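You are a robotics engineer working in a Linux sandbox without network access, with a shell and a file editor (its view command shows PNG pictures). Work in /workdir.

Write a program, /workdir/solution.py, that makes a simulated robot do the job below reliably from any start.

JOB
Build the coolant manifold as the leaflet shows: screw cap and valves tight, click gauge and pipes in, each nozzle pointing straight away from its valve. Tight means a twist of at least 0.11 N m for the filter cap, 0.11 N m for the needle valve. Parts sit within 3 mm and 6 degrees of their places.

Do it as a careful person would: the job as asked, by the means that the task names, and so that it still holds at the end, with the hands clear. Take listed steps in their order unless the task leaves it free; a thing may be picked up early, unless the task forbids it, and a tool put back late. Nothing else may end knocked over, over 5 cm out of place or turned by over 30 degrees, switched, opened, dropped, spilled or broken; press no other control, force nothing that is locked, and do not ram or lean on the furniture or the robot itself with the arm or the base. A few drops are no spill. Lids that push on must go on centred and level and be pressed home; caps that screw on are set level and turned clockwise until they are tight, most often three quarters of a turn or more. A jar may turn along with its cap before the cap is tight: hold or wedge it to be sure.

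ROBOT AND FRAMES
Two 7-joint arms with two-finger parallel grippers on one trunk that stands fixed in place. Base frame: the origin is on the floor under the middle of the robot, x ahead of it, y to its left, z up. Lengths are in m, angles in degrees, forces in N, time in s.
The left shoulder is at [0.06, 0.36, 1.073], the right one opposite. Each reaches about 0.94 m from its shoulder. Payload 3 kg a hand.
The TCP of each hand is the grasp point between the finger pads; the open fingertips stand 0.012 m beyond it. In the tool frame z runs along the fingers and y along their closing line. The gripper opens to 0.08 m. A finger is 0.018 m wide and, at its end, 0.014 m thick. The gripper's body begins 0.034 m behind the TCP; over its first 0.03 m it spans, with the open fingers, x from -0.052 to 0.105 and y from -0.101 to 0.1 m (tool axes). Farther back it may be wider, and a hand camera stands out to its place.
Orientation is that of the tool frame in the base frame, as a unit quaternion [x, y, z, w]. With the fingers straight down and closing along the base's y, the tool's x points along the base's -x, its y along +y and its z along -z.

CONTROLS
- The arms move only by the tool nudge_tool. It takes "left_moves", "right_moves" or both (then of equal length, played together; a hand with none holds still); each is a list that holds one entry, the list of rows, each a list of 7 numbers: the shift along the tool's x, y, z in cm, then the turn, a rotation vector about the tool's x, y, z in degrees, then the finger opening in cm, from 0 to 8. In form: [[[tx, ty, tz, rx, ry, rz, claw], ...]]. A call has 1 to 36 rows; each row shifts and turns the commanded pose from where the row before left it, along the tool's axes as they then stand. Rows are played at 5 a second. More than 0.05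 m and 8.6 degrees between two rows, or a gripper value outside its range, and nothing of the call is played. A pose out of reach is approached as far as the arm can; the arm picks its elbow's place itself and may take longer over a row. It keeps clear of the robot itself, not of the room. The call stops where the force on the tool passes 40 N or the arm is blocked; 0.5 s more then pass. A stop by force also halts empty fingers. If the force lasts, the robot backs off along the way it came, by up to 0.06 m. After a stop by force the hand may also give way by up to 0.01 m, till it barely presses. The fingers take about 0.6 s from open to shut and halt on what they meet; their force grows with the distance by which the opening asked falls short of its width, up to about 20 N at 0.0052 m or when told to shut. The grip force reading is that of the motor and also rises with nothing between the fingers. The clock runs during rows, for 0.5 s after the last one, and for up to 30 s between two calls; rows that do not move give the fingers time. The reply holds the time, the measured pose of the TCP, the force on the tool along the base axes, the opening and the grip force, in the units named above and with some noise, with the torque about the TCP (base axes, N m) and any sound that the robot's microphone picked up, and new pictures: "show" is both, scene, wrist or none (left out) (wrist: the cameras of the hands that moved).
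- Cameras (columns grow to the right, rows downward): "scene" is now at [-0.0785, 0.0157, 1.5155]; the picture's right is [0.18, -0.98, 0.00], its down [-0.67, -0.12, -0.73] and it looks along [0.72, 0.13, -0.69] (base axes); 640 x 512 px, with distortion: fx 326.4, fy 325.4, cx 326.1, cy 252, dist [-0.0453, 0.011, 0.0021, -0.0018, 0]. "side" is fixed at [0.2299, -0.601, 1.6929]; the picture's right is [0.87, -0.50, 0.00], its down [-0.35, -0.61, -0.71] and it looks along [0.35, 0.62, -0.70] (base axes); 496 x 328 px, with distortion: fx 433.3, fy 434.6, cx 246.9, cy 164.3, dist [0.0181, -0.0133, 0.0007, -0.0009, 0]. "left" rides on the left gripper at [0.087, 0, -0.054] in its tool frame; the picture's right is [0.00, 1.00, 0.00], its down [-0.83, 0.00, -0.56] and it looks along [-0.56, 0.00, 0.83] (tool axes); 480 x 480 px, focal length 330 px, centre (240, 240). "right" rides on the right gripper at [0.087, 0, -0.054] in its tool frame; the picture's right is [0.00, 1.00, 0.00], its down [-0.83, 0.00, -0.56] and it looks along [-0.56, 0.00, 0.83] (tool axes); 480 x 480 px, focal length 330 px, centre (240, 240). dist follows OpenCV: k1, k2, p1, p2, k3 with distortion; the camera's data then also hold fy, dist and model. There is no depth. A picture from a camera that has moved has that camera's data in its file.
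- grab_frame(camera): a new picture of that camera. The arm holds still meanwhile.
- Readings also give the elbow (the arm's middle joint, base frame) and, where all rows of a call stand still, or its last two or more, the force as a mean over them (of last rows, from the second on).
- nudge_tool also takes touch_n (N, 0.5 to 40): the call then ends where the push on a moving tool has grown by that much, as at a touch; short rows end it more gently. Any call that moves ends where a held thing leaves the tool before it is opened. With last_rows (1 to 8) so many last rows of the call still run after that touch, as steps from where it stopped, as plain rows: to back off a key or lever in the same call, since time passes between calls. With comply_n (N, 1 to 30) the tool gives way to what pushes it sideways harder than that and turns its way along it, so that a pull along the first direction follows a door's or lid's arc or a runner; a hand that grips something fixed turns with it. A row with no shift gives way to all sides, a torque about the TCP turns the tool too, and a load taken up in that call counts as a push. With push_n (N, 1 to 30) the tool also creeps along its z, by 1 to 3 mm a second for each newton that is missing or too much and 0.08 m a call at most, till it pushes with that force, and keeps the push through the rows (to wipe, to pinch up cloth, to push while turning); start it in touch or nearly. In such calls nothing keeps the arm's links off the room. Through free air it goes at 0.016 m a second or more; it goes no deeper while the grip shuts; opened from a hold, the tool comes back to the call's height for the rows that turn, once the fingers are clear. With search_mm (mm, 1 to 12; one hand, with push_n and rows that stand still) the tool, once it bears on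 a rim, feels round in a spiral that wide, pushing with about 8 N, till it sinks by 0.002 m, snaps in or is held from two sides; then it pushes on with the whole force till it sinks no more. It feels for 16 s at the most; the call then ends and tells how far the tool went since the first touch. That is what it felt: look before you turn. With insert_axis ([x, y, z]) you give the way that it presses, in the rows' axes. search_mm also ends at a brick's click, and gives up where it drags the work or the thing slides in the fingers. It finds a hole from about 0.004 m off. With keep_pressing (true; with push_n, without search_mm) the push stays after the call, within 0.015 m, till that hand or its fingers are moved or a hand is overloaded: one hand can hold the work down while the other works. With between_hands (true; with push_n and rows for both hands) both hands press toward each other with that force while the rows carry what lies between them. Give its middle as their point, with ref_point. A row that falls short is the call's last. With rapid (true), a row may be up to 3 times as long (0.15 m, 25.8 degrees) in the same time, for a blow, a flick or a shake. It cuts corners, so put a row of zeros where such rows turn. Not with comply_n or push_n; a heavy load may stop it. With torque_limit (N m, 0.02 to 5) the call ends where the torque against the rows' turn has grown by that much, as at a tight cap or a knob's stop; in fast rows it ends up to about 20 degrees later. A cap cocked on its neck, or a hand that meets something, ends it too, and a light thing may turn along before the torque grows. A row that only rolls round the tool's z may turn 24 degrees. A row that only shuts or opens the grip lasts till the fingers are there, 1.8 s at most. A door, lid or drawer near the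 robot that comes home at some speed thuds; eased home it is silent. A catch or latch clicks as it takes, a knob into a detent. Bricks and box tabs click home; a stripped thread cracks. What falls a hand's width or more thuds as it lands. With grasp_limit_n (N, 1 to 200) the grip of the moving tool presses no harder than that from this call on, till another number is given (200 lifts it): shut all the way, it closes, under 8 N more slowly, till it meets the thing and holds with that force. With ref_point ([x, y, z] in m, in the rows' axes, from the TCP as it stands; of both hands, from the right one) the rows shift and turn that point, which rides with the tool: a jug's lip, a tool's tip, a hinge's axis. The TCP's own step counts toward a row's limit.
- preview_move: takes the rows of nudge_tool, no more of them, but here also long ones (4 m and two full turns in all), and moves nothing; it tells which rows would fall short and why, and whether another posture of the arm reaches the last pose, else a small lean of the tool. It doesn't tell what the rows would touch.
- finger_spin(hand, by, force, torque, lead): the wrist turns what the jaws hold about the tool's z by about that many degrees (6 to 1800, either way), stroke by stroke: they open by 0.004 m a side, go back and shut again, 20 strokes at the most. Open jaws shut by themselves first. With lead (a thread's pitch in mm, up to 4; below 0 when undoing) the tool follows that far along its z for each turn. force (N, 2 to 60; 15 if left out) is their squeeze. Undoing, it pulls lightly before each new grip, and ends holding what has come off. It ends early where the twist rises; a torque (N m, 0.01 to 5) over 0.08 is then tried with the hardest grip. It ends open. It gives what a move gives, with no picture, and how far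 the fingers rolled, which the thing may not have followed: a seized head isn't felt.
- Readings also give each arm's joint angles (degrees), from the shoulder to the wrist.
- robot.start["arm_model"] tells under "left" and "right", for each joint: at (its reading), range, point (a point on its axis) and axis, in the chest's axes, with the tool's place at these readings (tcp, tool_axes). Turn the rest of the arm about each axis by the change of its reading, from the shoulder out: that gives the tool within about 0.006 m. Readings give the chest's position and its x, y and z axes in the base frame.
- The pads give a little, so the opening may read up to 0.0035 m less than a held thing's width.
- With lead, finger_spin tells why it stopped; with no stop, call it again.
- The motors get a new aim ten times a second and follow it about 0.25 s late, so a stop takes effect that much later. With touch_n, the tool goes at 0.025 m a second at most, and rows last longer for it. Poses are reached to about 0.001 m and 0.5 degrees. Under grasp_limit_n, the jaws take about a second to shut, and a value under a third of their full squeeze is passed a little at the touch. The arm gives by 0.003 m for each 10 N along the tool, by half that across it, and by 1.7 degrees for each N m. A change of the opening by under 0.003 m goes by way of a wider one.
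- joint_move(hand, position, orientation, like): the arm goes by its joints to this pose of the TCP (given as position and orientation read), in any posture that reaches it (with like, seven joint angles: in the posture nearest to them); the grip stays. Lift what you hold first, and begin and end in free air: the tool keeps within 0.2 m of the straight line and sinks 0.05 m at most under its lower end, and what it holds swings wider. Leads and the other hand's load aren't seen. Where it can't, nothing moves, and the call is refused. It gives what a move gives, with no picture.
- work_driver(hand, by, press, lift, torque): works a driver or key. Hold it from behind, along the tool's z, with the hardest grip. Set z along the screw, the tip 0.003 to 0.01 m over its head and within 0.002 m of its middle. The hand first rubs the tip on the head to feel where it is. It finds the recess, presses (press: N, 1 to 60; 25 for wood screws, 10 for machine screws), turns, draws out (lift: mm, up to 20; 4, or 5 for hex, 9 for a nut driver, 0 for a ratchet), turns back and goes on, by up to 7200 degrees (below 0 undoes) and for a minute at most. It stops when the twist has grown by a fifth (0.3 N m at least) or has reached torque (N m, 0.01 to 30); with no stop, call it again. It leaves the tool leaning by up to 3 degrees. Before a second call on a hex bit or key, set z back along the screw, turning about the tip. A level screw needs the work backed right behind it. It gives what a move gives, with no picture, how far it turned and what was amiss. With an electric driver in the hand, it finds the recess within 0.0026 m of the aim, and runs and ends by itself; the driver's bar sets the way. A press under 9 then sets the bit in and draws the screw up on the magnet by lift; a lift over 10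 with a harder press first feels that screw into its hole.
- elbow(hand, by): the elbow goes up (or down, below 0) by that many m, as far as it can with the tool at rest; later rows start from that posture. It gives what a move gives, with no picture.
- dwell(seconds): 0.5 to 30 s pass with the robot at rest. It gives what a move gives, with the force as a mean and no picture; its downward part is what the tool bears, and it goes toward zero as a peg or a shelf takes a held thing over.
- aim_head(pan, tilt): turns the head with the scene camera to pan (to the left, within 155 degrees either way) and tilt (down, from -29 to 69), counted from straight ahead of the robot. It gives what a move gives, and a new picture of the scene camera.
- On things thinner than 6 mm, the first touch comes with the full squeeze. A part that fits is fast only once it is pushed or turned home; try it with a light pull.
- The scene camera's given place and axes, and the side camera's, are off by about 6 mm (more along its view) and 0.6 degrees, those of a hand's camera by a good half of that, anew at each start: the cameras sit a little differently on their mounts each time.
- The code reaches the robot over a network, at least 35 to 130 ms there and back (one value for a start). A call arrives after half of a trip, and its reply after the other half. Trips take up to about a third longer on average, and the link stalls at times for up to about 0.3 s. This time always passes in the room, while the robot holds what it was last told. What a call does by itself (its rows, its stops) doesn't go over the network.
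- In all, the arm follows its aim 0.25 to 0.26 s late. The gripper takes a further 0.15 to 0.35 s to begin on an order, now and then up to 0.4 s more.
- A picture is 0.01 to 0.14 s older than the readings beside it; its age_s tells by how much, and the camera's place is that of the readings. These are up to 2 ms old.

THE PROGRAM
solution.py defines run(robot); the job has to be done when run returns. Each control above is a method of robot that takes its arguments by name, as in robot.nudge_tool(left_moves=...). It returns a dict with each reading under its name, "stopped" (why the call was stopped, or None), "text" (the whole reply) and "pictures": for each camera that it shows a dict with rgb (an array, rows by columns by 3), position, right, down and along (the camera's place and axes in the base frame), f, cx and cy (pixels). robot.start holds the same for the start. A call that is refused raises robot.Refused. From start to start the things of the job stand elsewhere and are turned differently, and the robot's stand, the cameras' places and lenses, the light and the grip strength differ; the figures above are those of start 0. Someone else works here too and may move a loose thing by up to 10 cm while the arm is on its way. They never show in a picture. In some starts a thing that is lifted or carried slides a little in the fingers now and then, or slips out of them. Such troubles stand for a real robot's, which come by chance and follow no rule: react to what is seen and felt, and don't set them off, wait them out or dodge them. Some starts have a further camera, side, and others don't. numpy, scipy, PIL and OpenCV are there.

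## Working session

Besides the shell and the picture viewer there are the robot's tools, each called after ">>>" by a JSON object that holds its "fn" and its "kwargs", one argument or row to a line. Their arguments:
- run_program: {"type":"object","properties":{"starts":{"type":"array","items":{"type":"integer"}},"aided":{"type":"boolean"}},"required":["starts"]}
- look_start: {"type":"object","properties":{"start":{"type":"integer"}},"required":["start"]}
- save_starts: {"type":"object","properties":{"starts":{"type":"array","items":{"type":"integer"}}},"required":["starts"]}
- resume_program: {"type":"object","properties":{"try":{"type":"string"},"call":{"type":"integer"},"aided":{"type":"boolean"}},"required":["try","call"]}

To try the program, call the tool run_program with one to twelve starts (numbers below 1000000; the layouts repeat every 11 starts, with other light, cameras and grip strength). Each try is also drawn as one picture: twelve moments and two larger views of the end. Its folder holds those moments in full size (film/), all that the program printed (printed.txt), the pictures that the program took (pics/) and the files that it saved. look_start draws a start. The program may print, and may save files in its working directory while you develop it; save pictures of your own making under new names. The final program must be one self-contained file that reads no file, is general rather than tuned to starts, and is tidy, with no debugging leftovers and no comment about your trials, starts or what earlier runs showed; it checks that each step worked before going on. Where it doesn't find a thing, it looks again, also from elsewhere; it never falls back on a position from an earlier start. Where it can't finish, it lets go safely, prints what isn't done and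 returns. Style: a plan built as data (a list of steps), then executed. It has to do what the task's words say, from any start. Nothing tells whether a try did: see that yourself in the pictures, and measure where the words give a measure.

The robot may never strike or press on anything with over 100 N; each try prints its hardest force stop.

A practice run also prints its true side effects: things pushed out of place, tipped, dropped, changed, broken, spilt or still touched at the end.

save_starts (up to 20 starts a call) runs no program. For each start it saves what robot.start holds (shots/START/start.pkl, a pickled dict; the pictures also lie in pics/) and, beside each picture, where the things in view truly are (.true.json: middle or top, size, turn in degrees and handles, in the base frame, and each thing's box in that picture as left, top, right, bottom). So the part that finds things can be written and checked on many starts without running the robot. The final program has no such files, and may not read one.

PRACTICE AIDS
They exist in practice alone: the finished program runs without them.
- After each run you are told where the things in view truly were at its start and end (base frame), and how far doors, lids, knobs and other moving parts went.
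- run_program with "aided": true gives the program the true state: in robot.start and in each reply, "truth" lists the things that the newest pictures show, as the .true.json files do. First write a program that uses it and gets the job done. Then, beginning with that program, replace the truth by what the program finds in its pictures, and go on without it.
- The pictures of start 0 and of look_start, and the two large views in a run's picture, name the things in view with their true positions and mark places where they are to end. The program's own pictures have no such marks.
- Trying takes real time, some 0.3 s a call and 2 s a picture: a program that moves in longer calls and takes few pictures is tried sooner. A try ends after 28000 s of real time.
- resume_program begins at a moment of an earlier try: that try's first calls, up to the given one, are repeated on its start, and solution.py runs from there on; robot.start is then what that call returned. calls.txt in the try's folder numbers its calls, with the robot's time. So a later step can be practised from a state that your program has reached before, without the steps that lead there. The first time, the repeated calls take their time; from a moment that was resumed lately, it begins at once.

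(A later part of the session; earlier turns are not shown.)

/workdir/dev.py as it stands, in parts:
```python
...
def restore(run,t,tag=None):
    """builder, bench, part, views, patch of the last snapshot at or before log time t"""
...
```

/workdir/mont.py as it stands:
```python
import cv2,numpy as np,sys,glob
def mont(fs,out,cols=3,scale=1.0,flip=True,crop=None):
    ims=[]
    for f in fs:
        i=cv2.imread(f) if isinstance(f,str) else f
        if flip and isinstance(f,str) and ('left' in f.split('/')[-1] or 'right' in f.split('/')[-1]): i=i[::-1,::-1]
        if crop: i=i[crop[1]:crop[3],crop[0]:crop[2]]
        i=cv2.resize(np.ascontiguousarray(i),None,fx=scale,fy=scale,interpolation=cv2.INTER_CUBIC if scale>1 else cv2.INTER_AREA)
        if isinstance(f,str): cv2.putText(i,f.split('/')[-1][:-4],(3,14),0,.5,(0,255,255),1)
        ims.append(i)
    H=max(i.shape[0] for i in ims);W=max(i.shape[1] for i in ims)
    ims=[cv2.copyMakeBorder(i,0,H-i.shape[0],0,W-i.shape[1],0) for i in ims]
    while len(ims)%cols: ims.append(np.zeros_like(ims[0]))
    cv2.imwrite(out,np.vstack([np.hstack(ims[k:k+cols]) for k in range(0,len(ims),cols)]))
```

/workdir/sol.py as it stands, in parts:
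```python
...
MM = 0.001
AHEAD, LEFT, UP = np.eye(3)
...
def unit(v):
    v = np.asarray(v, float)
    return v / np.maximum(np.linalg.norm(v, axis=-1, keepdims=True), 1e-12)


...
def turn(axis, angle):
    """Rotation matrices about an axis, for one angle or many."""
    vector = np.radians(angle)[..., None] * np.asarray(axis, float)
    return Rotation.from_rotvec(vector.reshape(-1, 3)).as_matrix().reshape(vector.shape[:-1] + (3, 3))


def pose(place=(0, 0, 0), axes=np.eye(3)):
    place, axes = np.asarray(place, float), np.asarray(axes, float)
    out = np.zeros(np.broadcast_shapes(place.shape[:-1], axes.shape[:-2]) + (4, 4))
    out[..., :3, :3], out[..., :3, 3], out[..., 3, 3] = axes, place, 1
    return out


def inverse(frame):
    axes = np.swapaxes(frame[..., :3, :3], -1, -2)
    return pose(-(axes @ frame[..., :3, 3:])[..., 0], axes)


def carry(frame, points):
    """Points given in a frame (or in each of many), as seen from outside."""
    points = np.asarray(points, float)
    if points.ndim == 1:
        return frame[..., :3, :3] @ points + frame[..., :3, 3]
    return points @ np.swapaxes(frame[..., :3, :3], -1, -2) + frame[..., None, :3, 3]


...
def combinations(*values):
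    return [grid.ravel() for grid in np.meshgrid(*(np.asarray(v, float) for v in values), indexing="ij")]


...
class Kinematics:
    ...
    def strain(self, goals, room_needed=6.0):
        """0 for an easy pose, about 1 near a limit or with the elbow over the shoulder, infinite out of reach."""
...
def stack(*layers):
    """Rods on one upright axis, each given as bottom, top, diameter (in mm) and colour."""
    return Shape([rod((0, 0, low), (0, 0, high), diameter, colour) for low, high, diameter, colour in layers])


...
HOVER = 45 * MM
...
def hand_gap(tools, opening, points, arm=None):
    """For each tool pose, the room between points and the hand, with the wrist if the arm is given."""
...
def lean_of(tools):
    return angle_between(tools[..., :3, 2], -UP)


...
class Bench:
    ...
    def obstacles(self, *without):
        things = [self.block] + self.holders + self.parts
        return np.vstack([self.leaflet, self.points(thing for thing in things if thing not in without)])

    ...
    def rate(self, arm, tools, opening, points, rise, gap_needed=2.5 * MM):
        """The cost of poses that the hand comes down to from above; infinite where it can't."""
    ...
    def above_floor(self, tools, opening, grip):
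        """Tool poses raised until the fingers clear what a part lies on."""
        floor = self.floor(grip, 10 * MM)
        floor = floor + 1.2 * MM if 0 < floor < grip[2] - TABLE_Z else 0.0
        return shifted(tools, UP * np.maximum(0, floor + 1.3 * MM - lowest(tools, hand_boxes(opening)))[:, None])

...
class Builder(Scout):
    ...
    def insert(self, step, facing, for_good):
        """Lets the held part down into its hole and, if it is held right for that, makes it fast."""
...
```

View /tmp/a.png

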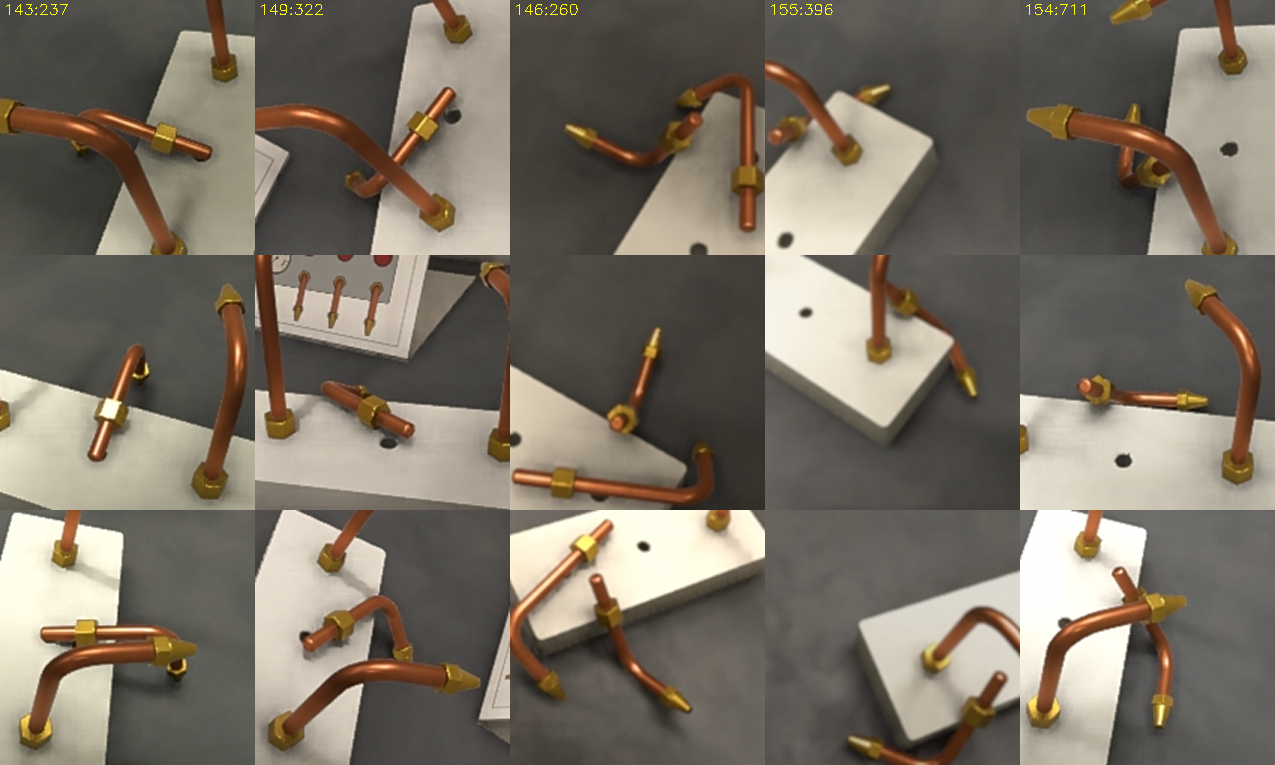

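View /tmp/b.png

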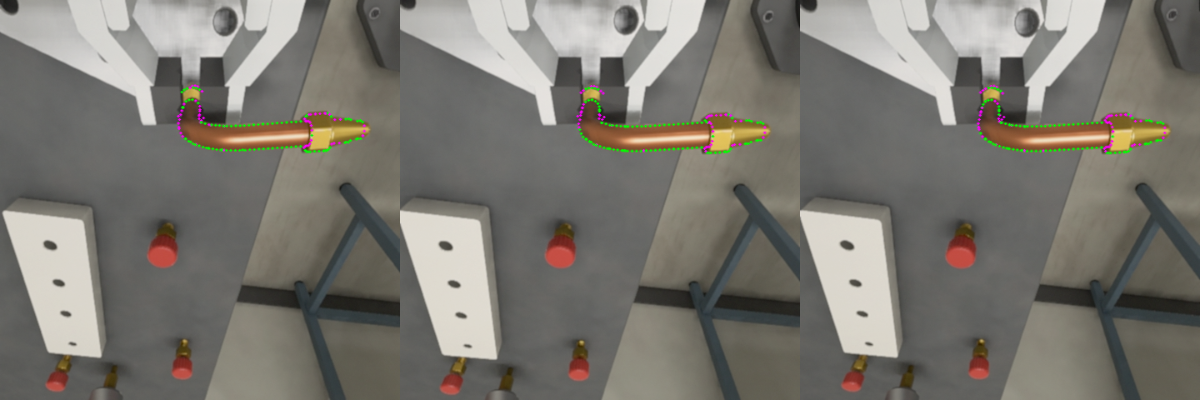

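```bash
cd /workdir; awk '$1>=228 && $1<262' runs/028_start146/log.txt | grep -v joints | cut -c1-130; echo; awk '$1>=428 && $1<462' runs/028_start155/log.txt | grep -v joints| cut -c1-130; echo;  awk '$1>=465 && $1<560' runs/028_start154/log.txt | grep -v "joints\|ELBOW\|elbow"| cut -c1-130; ls runs/028_start146/film; cat > /tmp/d3.py <<'E'
import sys; sys.path.insert(0,'/workdir')
from dev import *
sol.log=lambda *a:None
for run,t in(('028_start143',300),('028_start149',388),('027_start132',1240),('021_start89',1369)):
    B,b,p,V,_=restore(run,t,'take'); arm=b.arms[1]; arm.missed=[]; pts=b.obstacles(p); own=carry(p.frame,p.kind.points); print(run)
    for point,axis in [((0,0,z),2) for z in (3,8,14,25.5,36,47)]+[((26,0,70.4),0),((43,0,70.4),0)]:
      for tw in (0,-25,25,-50,50):
        line=turn(UP,tw)@p.frame[:3,axis]; g=carry(p.frame,np.array(point)*MM)
        closing=turn(line,np.arange(0,360,12.))@unit(np.cross(line,UP)); closing=closing[abs(closing[:,2])<.45]
        i,lean=combinations(range(len(closing)),np.arange(-85,86,5)); y=closing[i.astype(int)]
        z=(turn(y,lean)@unit(y*y[:,2:]-UP)[...,None])[...,0]; ax=np.stack([np.cross(y,z),y,z],-1); op=.018+.026*np.tan(np.radians(abs(tw)))
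        T=b.above_floor(pose(g-4*MM*z,ax),op,g)
        f1=(hand_gap(T,op,own)>1.5*MM); f2=abs(carry(inverse(T),g)).max(1)<10.5*MM; f3=hand_gap(T,op,pts)>2*MM; f4=hand_gap(T,op,pts,arm)>2*MM; f5=np.isfinite(arm.model.strain(T)); c=b.rate(arm,T,op,pts,HOVER,2*MM)
        if (f1&f3).any(): print(' ',point,tw,(f1&f3).sum(),'grip',(f1&f3&f2).sum(),'wrist',(f1&f4).sum(),'reach',(f1&f4&f5).sum(),'rate',(f1&np.isfinite(c)).sum(),'all',(f1&f2&np.isfinite(c)).sum(),sorted(set(lean_of(T[f1&f3]).round(-1).astype(int).tolist())))
E
python /tmp/d3.py
```

```text
 230 drag right [803.8 -193.1 812.9 y-149.4 t165.0] 0.0472 [-0.052, -0.03, 0.0]
 230 go right [803.8 -193.1 857.9 y-149.4 t165.0] [877, 857] 2
 241 feel None [-0.9, -0.9, -0.8]
 245 feel stopped in row 4 (ri [0.1, 0.5, 0.3]
 248 go right [792.0 -155.9 945.1 y101.7 t168.0] [945] 1
 251 elbow [42.0, 45.0, -35.0, 82.0, 30.0, 50.0, 78.0] 234
 252 ELBOW [26.0, 40.0, -14.0, 83.0, 11.0, 46.0, 88.0] None 236
 253 go right [790.3 -209.0 949.2 y-168.3 t180.0] [949] 1
 256 go right [836.3 -245.3 950.5 y-48.9 t168.0] [950] 1
 259 elbow [-7.0, 46.0, 21.0, 74.0, -19.0, 51.0, -114.0] 244
 259 ELBOW [1.0, 44.0, 10.0, 75.0, -8.0, 50.0, -119.0] None 246
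 260 block 0.833 [722.9 98.5 740.0 y-166.5 t0.0] [724.5 98.8 740.0 y-166.3 t0.0]

 429 short nozzle pipe 0.495 [885.9 -121.1 795.6 y-150.8 t140.6] [885.9 -121.1 795.4 y-151.5 t140.1]
 429 go right [863.7 -185.5 802.0 y-116.2 t152.9] [801] 1
 433 short nozzle pipe 0.558 [887.5 -120.4 794.8 y-150.7 t140.3] [885.9 -121.1 795.6 y-150.8 t140.6]
 433 grasp 14.6 right 25.3 False 0.0102
 436 feel None [0.1, 0.0, 0.4]
 437 feel stopped in row 4 (ri [0.1, -0.1, 0.3]
 437 graze -1.3
 440 closed 0.55 0.0108 24.9 [7.8, -1.1, -4.6] 7.22
 449 set down [659.7 -77.6 754.1 y126.1 t99.0]
 450 go right [584.6 -82.8 811.9 y150.0 t152.4] [907, 878, 821, 813, 818, 817] 24

 469 short nozzle pipe 0.72 [805.6 -158.5 774.7 y-25.0 t90.3] [805.8 -158.0 774.6 y-25.2 t90.4]
 469 grasp 17.8 right 10.5 False 0.0124
 472 feel None [-0.4, 0.1, 0.2]
 473 feel stopped in row 5 (ri [-0.4, -0.5, 0.2]
 473 graze -2.28
 475 SETBACK the fingers closed to 16.4 mm instead of 12.4
 479 go right [769.5 -17.5 990.7 y-2.2 t168.0] [885, 990] 2
 485 block 0.918 [725.3 3.9 740.0 y-165.0 t0.0] [725.2 3.3 740.0 y-164.9 t0.0]
 495 go right [790.8 -113.5 909.3 y121.0 t168.0] [909] 1
 504 go right [816.1 -171.4 911.0 y-73.7 t168.0] [911] 1
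 511 short nozzle pipe 0.697 [805.8 -158.3 774.6 y-25.0 t90.3] [805.6 -158.5 774.7 y-25.0 t90.3]
 511 go right [806.4 -151.8 829.9 y15.2 t135.0] [889, 829] 2
 518 short nozzle pipe 0.691 [805.8 -158.6 774.5 y-24.9 t90.2] [805.8 -158.3 774.6 y-25.0 t90.3]
 518 grasp 14.9 right 44.4 False 0.0072
 522 feel None [-0.3, 0.2, -0.1]
 525 feel stopped in row 6 (ri [-0.1, 1.0, 0.4]
 525 graze -3.24
 526 SETBACK the fingers closed to 0.0 mm instead of 7.2
 531 go right [769.6 -16.8 990.7 y-2.2 t168.0] [847, 990] 2
 534 block 0.868 [725.3 4.1 740.0 y-165.0 t0.0] [725.3 3.9 740.0 y-165.0 t0.0]
 538 go right [790.8 -113.4 908.9 y121.0 t168.0] [908] 1
 545 go right [816.2 -171.3 910.6 y-73.6 t168.0] [910] 1
 552 short nozzle pipe 0.129 [810.1 -158.0 778.9 y-135.6 t92.9] [805.8 -158.6 774.5 y-24.9 t90.2]
 552 go right [786.3 -132.9 949.2 y-178.6 t180.0] [949] 1
 557 go right [826.9 -187.0 947.9 y-59.0 t168.0] [947] 1
00_0s.png
01_20s.png
02_51s.png
03_94s.png
04_124s.png
05_156s.png
06_201s.png
07_258s.png
08_334s.png
09_443s.png
10_551s.png
11_675s.png
028_start143
  (0, 0, 3) 0 109 grip 0 wrist 107 reach 47 rate 45 all 0 [30, 40, 50, 60, 70, 80, 90]
  (0, 0, 3) -25 81 grip 0 wrist 81 reach 20 rate 18 all 0 [40, 50, 60, 70, 80, 90]
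  (0, 0, 3) 25 73 grip 0 wrist 72 reach 26 rate 26 all 0 [40, 50, 60, 70, 80, 90]
  (0, 0, 3) -50 29 grip 0 wrist 29 reach 0 rate 0 all 0 [60, 70, 80, 90]
  (0, 0, 3) 50 27 grip 0 wrist 27 reach 24 rate 24 all 0 [30, 40, 50, 60, 70, 80, 90]
  (0, 0, 8) 0 102 grip 0 wrist 100 reach 42 rate 40 all 0 [30, 40, 50, 60, 70, 80, 90]
  (0, 0, 8) -25 68 grip 0 wrist 68 reach 13 rate 12 all 0 [40, 50, 60, 70, 80, 90]
  (0, 0, 8) 25 62 grip 0 wrist 61 reach 25 rate 25 all 0 [40, 50, 60, 70, 80, 90]
  (0, 0, 8) -50 30 grip 0 wrist 30 reach 0 rate 0 all 0 [60, 70, 80, 90]
  (0, 0, 8) 50 23 grip 0 wrist 23 reach 22 rate 22 all 0 [30, 50, 60, 70, 80, 90]
  (0, 0, 14) 0 90 grip 1 wrist 88 reach 33 rate 32 all 1 [40, 50, 60, 70, 80, 90]
  (0, 0, 14) -25 54 grip 0 wrist 54 reach 8 rate 8 all 0 [50, 60, 70, 80, 90]
  (0, 0, 14) 25 54 grip 0 wrist 53 reach 19 rate 19 all 0 [40, 50, 60, 70, 80, 90]
  (0, 0, 14) -50 30 grip 0 wrist 30 reach 0 rate 0 all 0 [60, 70, 80, 90]
  (0, 0, 14) 50 22 grip 0 wrist 22 reach 21 rate 21 all 0 [50, 60, 70, 80, 90]
  (0, 0, 25.5) 0 89 grip 2 wrist 86 reach 9 rate 9 all 0 [50, 60, 70, 80, 90]
  (0, 0, 25.5) -25 40 grip 0 wrist 40 reach 5 rate 5 all 0 [50, 60, 70, 80, 90]
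  (0, 0, 25.5) 25 58 grip 0 wrist 57 reach 13 rate 13 all 0 [40, 50, 60, 70, 80, 90]
  (0, 0, 25.5) -50 28 grip 0 wrist 28 reach 0 rate 0 all 0 [60, 70, 80, 90]
  (0, 0, 25.5) 50 18 grip 0 wrist 18 reach 18 rate 18 all 0 [60, 70, 80, 90]
  (0, 0, 36) 0 83 grip 4 wrist 80 reach 1 rate 1 all 0 [50, 60, 70, 80, 90]
  (0, 0, 36) -25 40 grip 1 wrist 40 reach 0 rate 0 all 0 [50, 60, 70, 80, 90]
  (0, 0, 36) 25 34 grip 3 wrist 34 reach 8 rate 8 all 0 [50, 60, 70, 80, 90]
  (0, 0, 36) -50 23 grip 0 wrist 23 reach 0 rate 0 all 0 [60, 70, 80, 90]
  (0, 0, 36) 50 17 grip 0 wrist 17 reach 15 rate 14 all 0 [60, 70, 80, 90]
  (0, 0, 47) 0 78 grip 12 wrist 75 reach 0 rate 0 all 0 [40, 50, 60, 70, 80, 90]
  (0, 0, 47) -25 49 grip 5 wrist 49 reach 0 rate 0 all 0 [50, 60, 70, 80, 90]
  (0, 0, 47) 25 21 grip 4 wrist 21 reach 3 rate 3 all 0 [50, 60, 70, 80, 90]
  (0, 0, 47) -50 24 grip 0 wrist 24 reach 0 rate 0 all 0 [50, 60, 70, 80, 90]
  (0, 0, 47) 50 25 grip 2 wrist 25 reach 9 rate 7 all 0 [60, 70, 80, 90]
  (26, 0, 70.4) 0 119 grip 68 wrist 119 reach 0 rate 0 all 0 [10, 20, 30, 40, 50, 60, 70, 80, 90]
  (26, 0, 70.4) -25 131 grip 73 wrist 131 reach 0 rate 0 all 0 [20, 30, 40, 50, 60, 70, 80, 90]
  (26, 0, 70.4) 25 122 grip 62 wrist 119 reach 0 rate 0 all 0 [20, 30, 40, 50, 60, 70, 80, 90]
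  (26, 0, 70.4) -50 104 grip 45 wrist 104 reach 0 rate 0 all 0 [20, 30, 40, 50, 60, 70, 80, 90]
  (26, 0, 70.4) 50 93 grip 29 wrist 91 reach 0 rate 0 all 0 [30, 40, 50, 60, 70, 80, 90]
  (43, 0, 70.4) 0 134 grip 63 wrist 131 reach 0 rate 0 all 0 [10, 20, 30, 40, 50, 60, 70, 80, 90]
  (43, 0, 70.4) -25 141 grip 47 wrist 141 reach 0 rate 0 all 0 [10, 20, 30, 40, 50, 60, 70, 80, 90]
  (43, 0, 70.4) 25 126 grip 26 wrist 122 reach 0 rate 0 all 0 [20, 30, 40, 50, 60, 70, 80, 90]
  (43, 0, 70.4) -50 109 grip 11 wrist 109 reach 0 rate 0 all 0 [20, 30, 40, 50, 60, 70, 80, 90]
  (43, 0, 70.4) 50 118 grip 10 wrist 114 reach 0 rate 0 all 0 [20, 30, 40, 50, 60, 70, 80, 90]
028_start149
  (0, 0, 3) 0 29 grip 0 wrist 29 reach 26 rate 26 all 0 [30, 50, 60, 70, 80, 90]
  (0, 0, 3) -25 39 grip 0 wrist 38 reach 21 rate 21 all 0 [30, 40, 50, 60, 70, 80, 90]
  (0, 0, 3) 25 38 grip 0 wrist 38 reach 0 rate 0 all 0 [10, 20, 30, 50, 60, 70, 80, 90]
  (0, 0, 3) -50 49 grip 0 wrist 47 reach 21 rate 11 all 0 [50, 60, 70, 80, 90]
  (0, 0, 3) 50 42 grip 1 wrist 42 reach 0 rate 0 all 0 [0, 10, 20, 30, 60, 70, 80, 90]
  (0, 0, 8) 0 30 grip 0 wrist 30 reach 25 rate 25 all 0 [20, 50, 60, 70, 80, 90]
  (0, 0, 8) -25 39 grip 0 wrist 36 reach 18 rate 18 all 0 [30, 40, 50, 60, 70, 80, 90]
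  (0, 0, 8) 25 35 grip 0 wrist 35 reach 0 rate 0 all 0 [10, 20, 30, 50, 60, 70, 80, 90]
  (0, 0, 8) -50 67 grip 0 wrist 66 reach 32 rate 31 all 0 [40, 50, 60, 70, 80, 90]
  (0, 0, 8) 50 35 grip 1 wrist 35 reach 0 rate 0 all 0 [0, 10, 20, 30, 60, 70, 80, 90]
  (0, 0, 14) 0 32 grip 0 wrist 32 reach 20 rate 20 all 0 [50, 60, 70, 80, 90]
  (0, 0, 14) -25 46 grip 0 wrist 44 reach 23 rate 23 all 0 [40, 50, 60, 70, 80, 90]
  (0, 0, 14) 25 29 grip 0 wrist 29 reach 0 rate 0 all 0 [10, 20, 30, 50, 60, 70, 80]
  (0, 0, 14) -50 59 grip 0 wrist 56 reach 30 rate 26 all 0 [40, 50, 60, 70, 80, 90]
  (0, 0, 14) 50 31 grip 0 wrist 31 reach 0 rate 0 all 0 [10, 20, 30, 60, 70, 80, 90]
  (0, 0, 25.5) 0 21 grip 0 wrist 21 reach 8 rate 8 all 0 [50, 60, 70, 80, 90]
  (0, 0, 25.5) -25 40 grip 0 wrist 40 reach 21 rate 21 all 0 [50, 60, 70, 80, 90]
  (0, 0, 25.5) 25 18 grip 0 wrist 18 reach 0 rate 0 all 0 [10, 20, 30, 50, 60, 70, 90]
  (0, 0, 25.5) -50 33 grip 0 wrist 33 reach 8 rate 2 all 0 [50, 60, 70, 80, 90]
  (0, 0, 25.5) 50 31 grip 1 wrist 31 reach 0 rate 0 all 0 [10, 20, 30, 60, 70, 80, 90]
  (0, 0, 36) 0 15 grip 0 wrist 15 reach 0 rate 0 all 0 [40, 50, 60, 70, 80, 90]
  (0, 0, 36) -25 31 grip 0 wrist 31 reach 14 rate 11 all 0 [50, 60, 70, 80, 90]
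  (0, 0, 36) 25 13 grip 0 wrist 13 reach 0 rate 0 all 0 [20, 30, 50, 60, 80, 90]
  (0, 0, 36) -50 3 grip 0 wrist 3 reach 0 rate 0 all 0 [80, 90]
  (0, 0, 36) 50 30 grip 1 wrist 30 reach 0 rate 0 all 0 [20, 30, 50, 60, 70, 80, 90]
  (0, 0, 47) -25 1 grip 0 wrist 1 reach 0 rate 0 all 0 [90]
  (0, 0, 47) 25 7 grip 0 wrist 7 reach 0 rate 0 all 0 [20, 30, 70, 80, 90]
  (0, 0, 47) -50 2 grip 0 wrist 2 reach 0 rate 0 all 0 [90]
  (0, 0, 47) 50 10 grip 0 wrist 10 reach 0 rate 0 all 0 [30, 60, 70, 80, 90]
027_start132
  (0, 0, 3) 0 29 grip 0 wrist 29 reach 26 rate 26 all 0 [20, 30, 50, 60, 70, 80, 90]
  (0, 0, 3) -25 21 grip 0 wrist 21 reach 21 rate 21 all 0 [60, 70, 80, 90]
  (0, 0, 3) 25 37 grip 0 wrist 37 reach 11 rate 11 all 0 [10, 20, 30, 60, 70, 80, 90]
  (0, 0, 3) -50 24 grip 0 wrist 24 reach 1 rate 1 all 0 [60, 70, 80, 90]
  (0, 0, 3) 50 30 grip 0 wrist 30 reach 4 rate 4 all 0 [10, 20, 30, 60, 70, 80, 90]
  (0, 0, 8) 0 23 grip 0 wrist 23 reach 22 rate 22 all 0 [20, 50, 60, 70, 80, 90]
  (0, 0, 8) -25 23 grip 0 wrist 23 reach 23 rate 23 all 0 [50, 60, 70, 80, 90]
  (0, 0, 8) 25 29 grip 0 wrist 29 reach 8 rate 8 all 0 [10, 20, 30, 60, 70, 80, 90]
  (0, 0, 8) -50 30 grip 0 wrist 30 reach 2 rate 2 all 0 [50, 60, 70, 80, 90]
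  (0, 0, 8) 50 26 grip 0 wrist 26 reach 3 rate 3 all 0 [20, 30, 70, 80, 90]
  (0, 0, 14) 0 16 grip 0 wrist 16 reach 16 rate 16 all 0 [50, 60, 70, 80]
  (0, 0, 14) -25 24 grip 0 wrist 24 reach 24 rate 24 all 0 [50, 60, 70, 80, 90]
  (0, 0, 14) 25 20 grip 0 wrist 20 reach 3 rate 3 all 0 [20, 30, 60, 70, 80, 90]
  (0, 0, 14) -50 38 grip 0 wrist 38 reach 3 rate 3 all 0 [50, 60, 70, 80, 90]
  (0, 0, 14) 50 24 grip 0 wrist 24 reach 2 rate 2 all 0 [20, 30, 60, 70, 80, 90]
  (0, 0, 25.5) 0 7 grip 0 wrist 7 reach 7 rate 7 all 0 [50, 60]
  (0, 0, 25.5) -25 19 grip 0 wrist 19 reach 19 rate 19 all 0 [50, 60, 70, 80, 90]
  (0, 0, 25.5) 25 21 grip 0 wrist 21 reach 3 rate 3 all 0 [20, 30, 60, 70, 80, 90]
  (0, 0, 25.5) -50 9 grip 0 wrist 9 reach 1 rate 0 all 0 [60, 70, 80, 90]
  (0, 0, 25.5) 50 26 grip 0 wrist 26 reach 0 rate 0 all 0 [50, 60, 70, 80, 90]
  (0, 0, 36) -25 21 grip 0 wrist 21 reach 12 rate 6 all 0 [50, 60, 70, 80, 90]
  (0, 0, 36) 25 6 grip 0 wrist 6 reach 3 rate 2 all 0 [30, 70, 80]
  (0, 0, 36) -50 1 grip 0 wrist 1 reach 0 rate 0 all 0 [90]
  (0, 0, 36) 50 18 grip 0 wrist 18 reach 0 rate 0 all 0 [30, 40, 50, 60, 70, 80, 90]
  (0, 0, 47) 0 1 grip 0 wrist 1 reach 1 rate 1 all 0 [30]
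  (0, 0, 47) -25 2 grip 0 wrist 2 reach 0 rate 0 all 0 [90]
  (0, 0, 47) 25 7 grip 0 wrist 7 reach 3 rate 2 all 0 [30, 40, 70, 80]
  (0, 0, 47) -50 3 grip 0 wrist 3 reach 0 rate 0 all 0 [60]
  (0, 0, 47) 50 16 grip 0 wrist 15 reach 1 rate 0 all 0 [40, 50, 60, 70, 90]
  (26, 0, 70.4) 0 18 grip 3 wrist 18 reach 0 rate 0 all 0 [30, 40, 70, 80, 90]
  (26, 0, 70.4) -25 10 grip 0 wrist 10 reach 0 rate 0 all 0 [60, 70, 80, 90]
  (26, 0, 70.4) 25 15 grip 5 wrist 15 reach 0 rate 0 all 0 [30, 40, 50, 60, 70]
  (26, 0, 70.4) 50 21 grip 7 wrist 21 reach 0 rate 0 all 0 [30, 40, 50, 60, 70, 80, 90]
  (43, 0, 70.4) 0 36 grip 0 wrist 36 reach 0 rate 0 all 0 [30, 40, 50, 60, 70, 80, 90]
  (43, 0, 70.4) -25 26 grip 0 wrist 26 reach 0 rate 0 all 0 [50, 60, 70, 80, 90]
  (43, 0, 70.4) 25 36 grip 4 wrist 36 reach 0 rate 0 all 0 [10, 20, 30, 40, 50, 60, 70]
  (43, 0, 70.4) -50 15 grip 0 wrist 14 reach 0 rate 0 all 0 [60, 70, 80, 90]
  (43, 0, 70.4) 50 34 grip 2 wrist 34 reach 0 rate 0 all 0 [20, 30, 40, 50, 60, 70, 80]
021_start89
  (0, 0, 3) 0 32 grip 0 wrist 32 reach 20 rate 20 all 0 [20, 40, 50, 60, 70, 80, 90]
  (0, 0, 3) -25 66 grip 0 wrist 66 reach 36 rate 36 all 0 [40, 50, 60, 70, 80, 90]
  (0, 0, 3) 25 34 grip 1 wrist 34 reach 21 rate 21 all 0 [0, 10, 20, 30, 40, 50, 60, 70, 80]
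  (0, 0, 3) -50 102 grip 1 wrist 102 reach 71 rate 70 all 1 [30, 40, 50, 60, 70, 80, 90]
  (0, 0, 3) 50 42 grip 0 wrist 42 reach 11 rate 11 all 0 [20, 30, 50, 60, 70, 80, 90]
  (0, 0, 8) 0 30 grip 0 wrist 30 reach 19 rate 19 all 0 [20, 30, 40, 50, 60, 70, 80, 90]
  (0, 0, 8) -25 53 grip 0 wrist 53 reach 33 rate 32 all 0 [40, 50, 60, 70, 80, 90]
  (0, 0, 8) 25 28 grip 1 wrist 28 reach 18 rate 18 all 0 [0, 10, 20, 30, 40, 50, 60, 70]
  (0, 0, 8) -50 14 grip 0 wrist 14 reach 3 rate 0 all 0 [50, 70, 80, 90]
  (0, 0, 8) 50 41 grip 0 wrist 41 reach 8 rate 8 all 0 [20, 30, 50, 60, 70, 80, 90]
  (0, 0, 14) 0 23 grip 0 wrist 23 reach 16 rate 16 all 0 [40, 50, 60, 70, 80, 90]
  (0, 0, 14) -25 44 grip 0 wrist 44 reach 26 rate 26 all 0 [40, 50, 60, 70, 80, 90]
  (0, 0, 14) 25 20 grip 1 wrist 20 reach 13 rate 12 all 0 [0, 10, 20, 30, 40, 50, 60, 70]
  (0, 0, 14) -50 5 grip 0 wrist 5 reach 0 rate 0 all 0 [80, 90]
  (0, 0, 14) 50 28 grip 0 wrist 28 reach 3 rate 3 all 0 [20, 30, 60, 70, 80, 90]
  (0, 0, 25.5) 0 15 grip 0 wrist 15 reach 12 rate 12 all 0 [40, 50, 60, 70, 80, 90]
  (0, 0, 25.5) -25 4 grip 0 wrist 4 reach 0 rate 0 all 0 [80, 90]
  (0, 0, 25.5) 25 7 grip 1 wrist 7 reach 0 rate 0 all 0 [10, 20, 30]
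  (0, 0, 25.5) -50 2 grip 0 wrist 2 reach 0 rate 0 all 0 [90]
  (0, 0, 25.5) 50 19 grip 0 wrist 11 reach 0 rate 0 all 0 [30, 40, 70, 80, 90]
  (0, 0, 36) 0 1 grip 0 wrist 1 reach 0 rate 0 all 0 [90]
  (0, 0, 36) 25 2 grip 0 wrist 2 reach 0 rate 0 all 0 [30, 40]
  (0, 0, 36) -50 7 grip 0 wrist 7 reach 0 rate 0 all 0 [80, 90]
  (0, 0, 36) 50 39 grip 0 wrist 26 reach 0 rate 0 all 0 [30, 40, 50, 60, 70, 80, 90]
  (0, 0, 47) -50 68 grip 1 wrist 68 reach 0 rate 0 all 0 [50, 60, 70, 80, 90]
  (0, 0, 47) 50 54 grip 0 wrist 45 reach 0 rate 0 all 0 [40, 50, 60, 70, 80, 90]
  (26, 0, 70.4) 0 10 grip 0 wrist 8 reach 0 rate 0 all 0 [70, 80, 90]
  (26, 0, 70.4) -25 14 grip 0 wrist 14 reach 0 rate 0 all 0 [60, 70, 80, 90]
  (26, 0, 70.4) 25 11 grip 0 wrist 9 reach 0 rate 0 all 0 [70, 80, 90]
  (26, 0, 70.4) 50 18 grip 5 wrist 18 reach 0 rate 0 all 0 [30, 40, 50, 60, 70, 80]
  (43, 0, 70.4) 0 21 grip 0 wrist 19 reach 0 rate 0 all 0 [60, 70, 80, 90]
  (43, 0, 70.4) -25 18 grip 0 wrist 16 reach 0 rate 0 all 0 [50, 60, 70, 80, 90]
  (43, 0, 70.4) 25 44 grip 1 wrist 42 reach 0 rate 0 all 0 [30, 40, 50, 60, 70, 80, 90]
  (43, 0, 70.4) -50 12 grip 0 wrist 12 reach 0 rate 0 all 0 [30, 40, 50, 60, 70, 80]
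  (43, 0, 70.4) 50 43 grip 0 wrist 43 reach 0 rate 0 all 0 [20, 30, 40, 50, 60, 70, 80, 90]
```

```bash
cd /workdir; ls; ls src; wc -l src/* solution.py
```

```text
__pycache__
ba.py
build.sh
dev.py
ed.py
ev.py
final.py
final_solution.py
geo.py
hook.py
hook2.py
lg.sh
lg2.sh
lib.py
mont.py
near.py
pics
pp.sh
runs
shots
sol.py
solution.py
src
start0
stat.sh
t10.py
t11.py
t12.py
t13.py
t6.py
t7.py
t8.py
t9.py
00_head.py
05_debug.py
10_arm.py
15_shapes.py
20_view.py
25_plan.py
30_bench.py
40_scout.py
50_build.py
   124 src/00_head.py
    24 src/05_debug.py
   199 src/10_arm.py
   184 src/15_shapes.py
   417 src/20_view.py
    36 src/25_plan.py
   670 src/30_bench.py
   294 src/40_scout.py
   527 src/50_build.py
  2399 solution.py
  4874 total
```

```bash
cd /workdir; diff -r /tmp/src_026 src; cmp solution.py /tmp/solution_026.py && echo same
```

```text
diff -r /tmp/src_026/30_bench.py src/30_bench.py
55c55
< def hand_boxes(opening):
---
> def finger_boxes(opening):
57c57,61
<     return np.vstack([HAND, finger, finger * [1, -1, 1]])
---
>     return np.vstack([finger, finger * [1, -1, 1]])
> 
> 
> def hand_boxes(opening):
>     return np.vstack([HAND, finger_boxes(opening)])
475c479
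<     def plan_shove(self, part):
---
>     def plan_shove(self, part, length):
482c486
<         track = own + (np.linspace(0, 0.05, 12)[:, None, None] * ways)[:, :, None]
---
>         track = own + (np.linspace(0, length - 0.01, 12)[:, None, None] * ways)[:, :, None]
487c491
<         trouble[far[-1] > np.maximum(0.83, far[0] - 0.01)] = np.inf
---
>         useful = np.flatnonzero(far[-1] < np.maximum(0.83, far[0] - 0.01))
489c493,500
<         spots = carry(part.frame, np.unique(inner.round(2), axis=0))
---
>         spots = carry(part.frame, inner[np.unique(inner.round(2), axis=0, return_index=True)[1]])
>         index, askew, lean, depth = combinations(range(len(spots)), np.arange(0, 360, 30), (0, 15, 30, 42),
>                                                  (6, 2) if part.kind.bent else (6,))
>         spot, base = spots[index.astype(int)], (lean / 30) ** 2 + (askew % 90 > 0) + (6 - depth) / 3
>         if part.kind.bent:
>             level = np.maximum(spot[:, 2] - TABLE_Z - depth * MM, 1.5 * MM)
>         else:
>             level = 1.5 * MM + self.floor(part.middle, 0.0)
491,493c502,504
<         for arm, (way, bother), opening in itertools.product(self.arms, zip(ways, trouble), (wide, 0.0)):
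<             index, yaw, lean = combinations(range(len(spots)), heading(way) + np.arange(0, 360, 90), (0, 15, 30, 42))
<             axes, spot = hand_axes(yaw, lean, arm.model.bearing(part.middle)), spots[index.astype(int)]
---
>         for arm, which, opening in itertools.product(self.arms, useful, (wide, 0.0)):
>             way = ways[which]
>             axes = hand_axes(heading(way) + askew, lean, arm.model.bearing(part.middle))
495,499c506
<             if part.kind.bent:
<                 level = np.maximum(spot[:, 2] - TABLE_Z - 6 * MM, 1.5 * MM)
<             else:
<                 level = 1.5 * MM + self.floor(part.middle, 0.0)
<             tools = shifted(tools, (level - lowest(tools, hand_boxes(opening)))[:, None] * UP)
---
>             tools = shifted(tools, (level - lowest(tools, finger_boxes(opening)))[:, None] * UP)
501,502c508,509
<             cost = np.linalg.norm(off_middle, axis=1) / 0.015 + (lean / 30) ** 2 + 3 * (not opening)
<             cost[abs(axes[:, 2, 1]) * opening > 5 * MM] = np.inf
---
>             cost = base + np.linalg.norm(off_middle, axis=1) / 0.015 + 3 * (not opening)
>             cost[abs(axes[:, 2, 1]) * max(opening, 15 * MM) > 5 * MM] = np.inf
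507,508c514,515
<                 cost[live] += self.rate(arm, shifted(tools[live], share * 0.06 * way), opening, points, 0.0) / 4
<             plans.append((cost.min() + bother, arm, tools[cost.argmin()], opening, 0.06 * way))
---
>                 cost[live] += self.rate(arm, shifted(tools[live], share * length * way), opening, points, 0.0) / 4
>             plans.append((cost.min() + trouble[which], arm, tools[cost.argmin()], opening, length * way))
569c576,577
<         Its own place is among them, and comes cheaper by the trouble of a move.
---
>         Its own place is among them, and comes cheaper by the trouble of a move. A place should serve all the pipes or
>         none, as the first of them bars the grip by which the block is lifted.
584c592,593
<         total = np.cumsum(self.block_costs(frames, steps), 1) + (left > 0) * (MOVE_COST + 2 + 0.6 * left)
---
>         next_move = MOVE_COST + 2 + 0.6 * left + [30 * step.part.bent for step in steps]
>         total = np.cumsum(self.block_costs(frames, steps), 1) + (left > 0) * next_move
diff -r /tmp/src_026/50_build.py src/50_build.py
193c193
<         plan = hemmed_in and self.bench.plan_shove(part)
---
>         plan = hemmed_in and (self.bench.plan_shove(part, 0.06) or self.bench.plan_shove(part, 0.035))
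498c498
<                 if setbacks > 9:
---
>                 if setbacks > 14:
same
```

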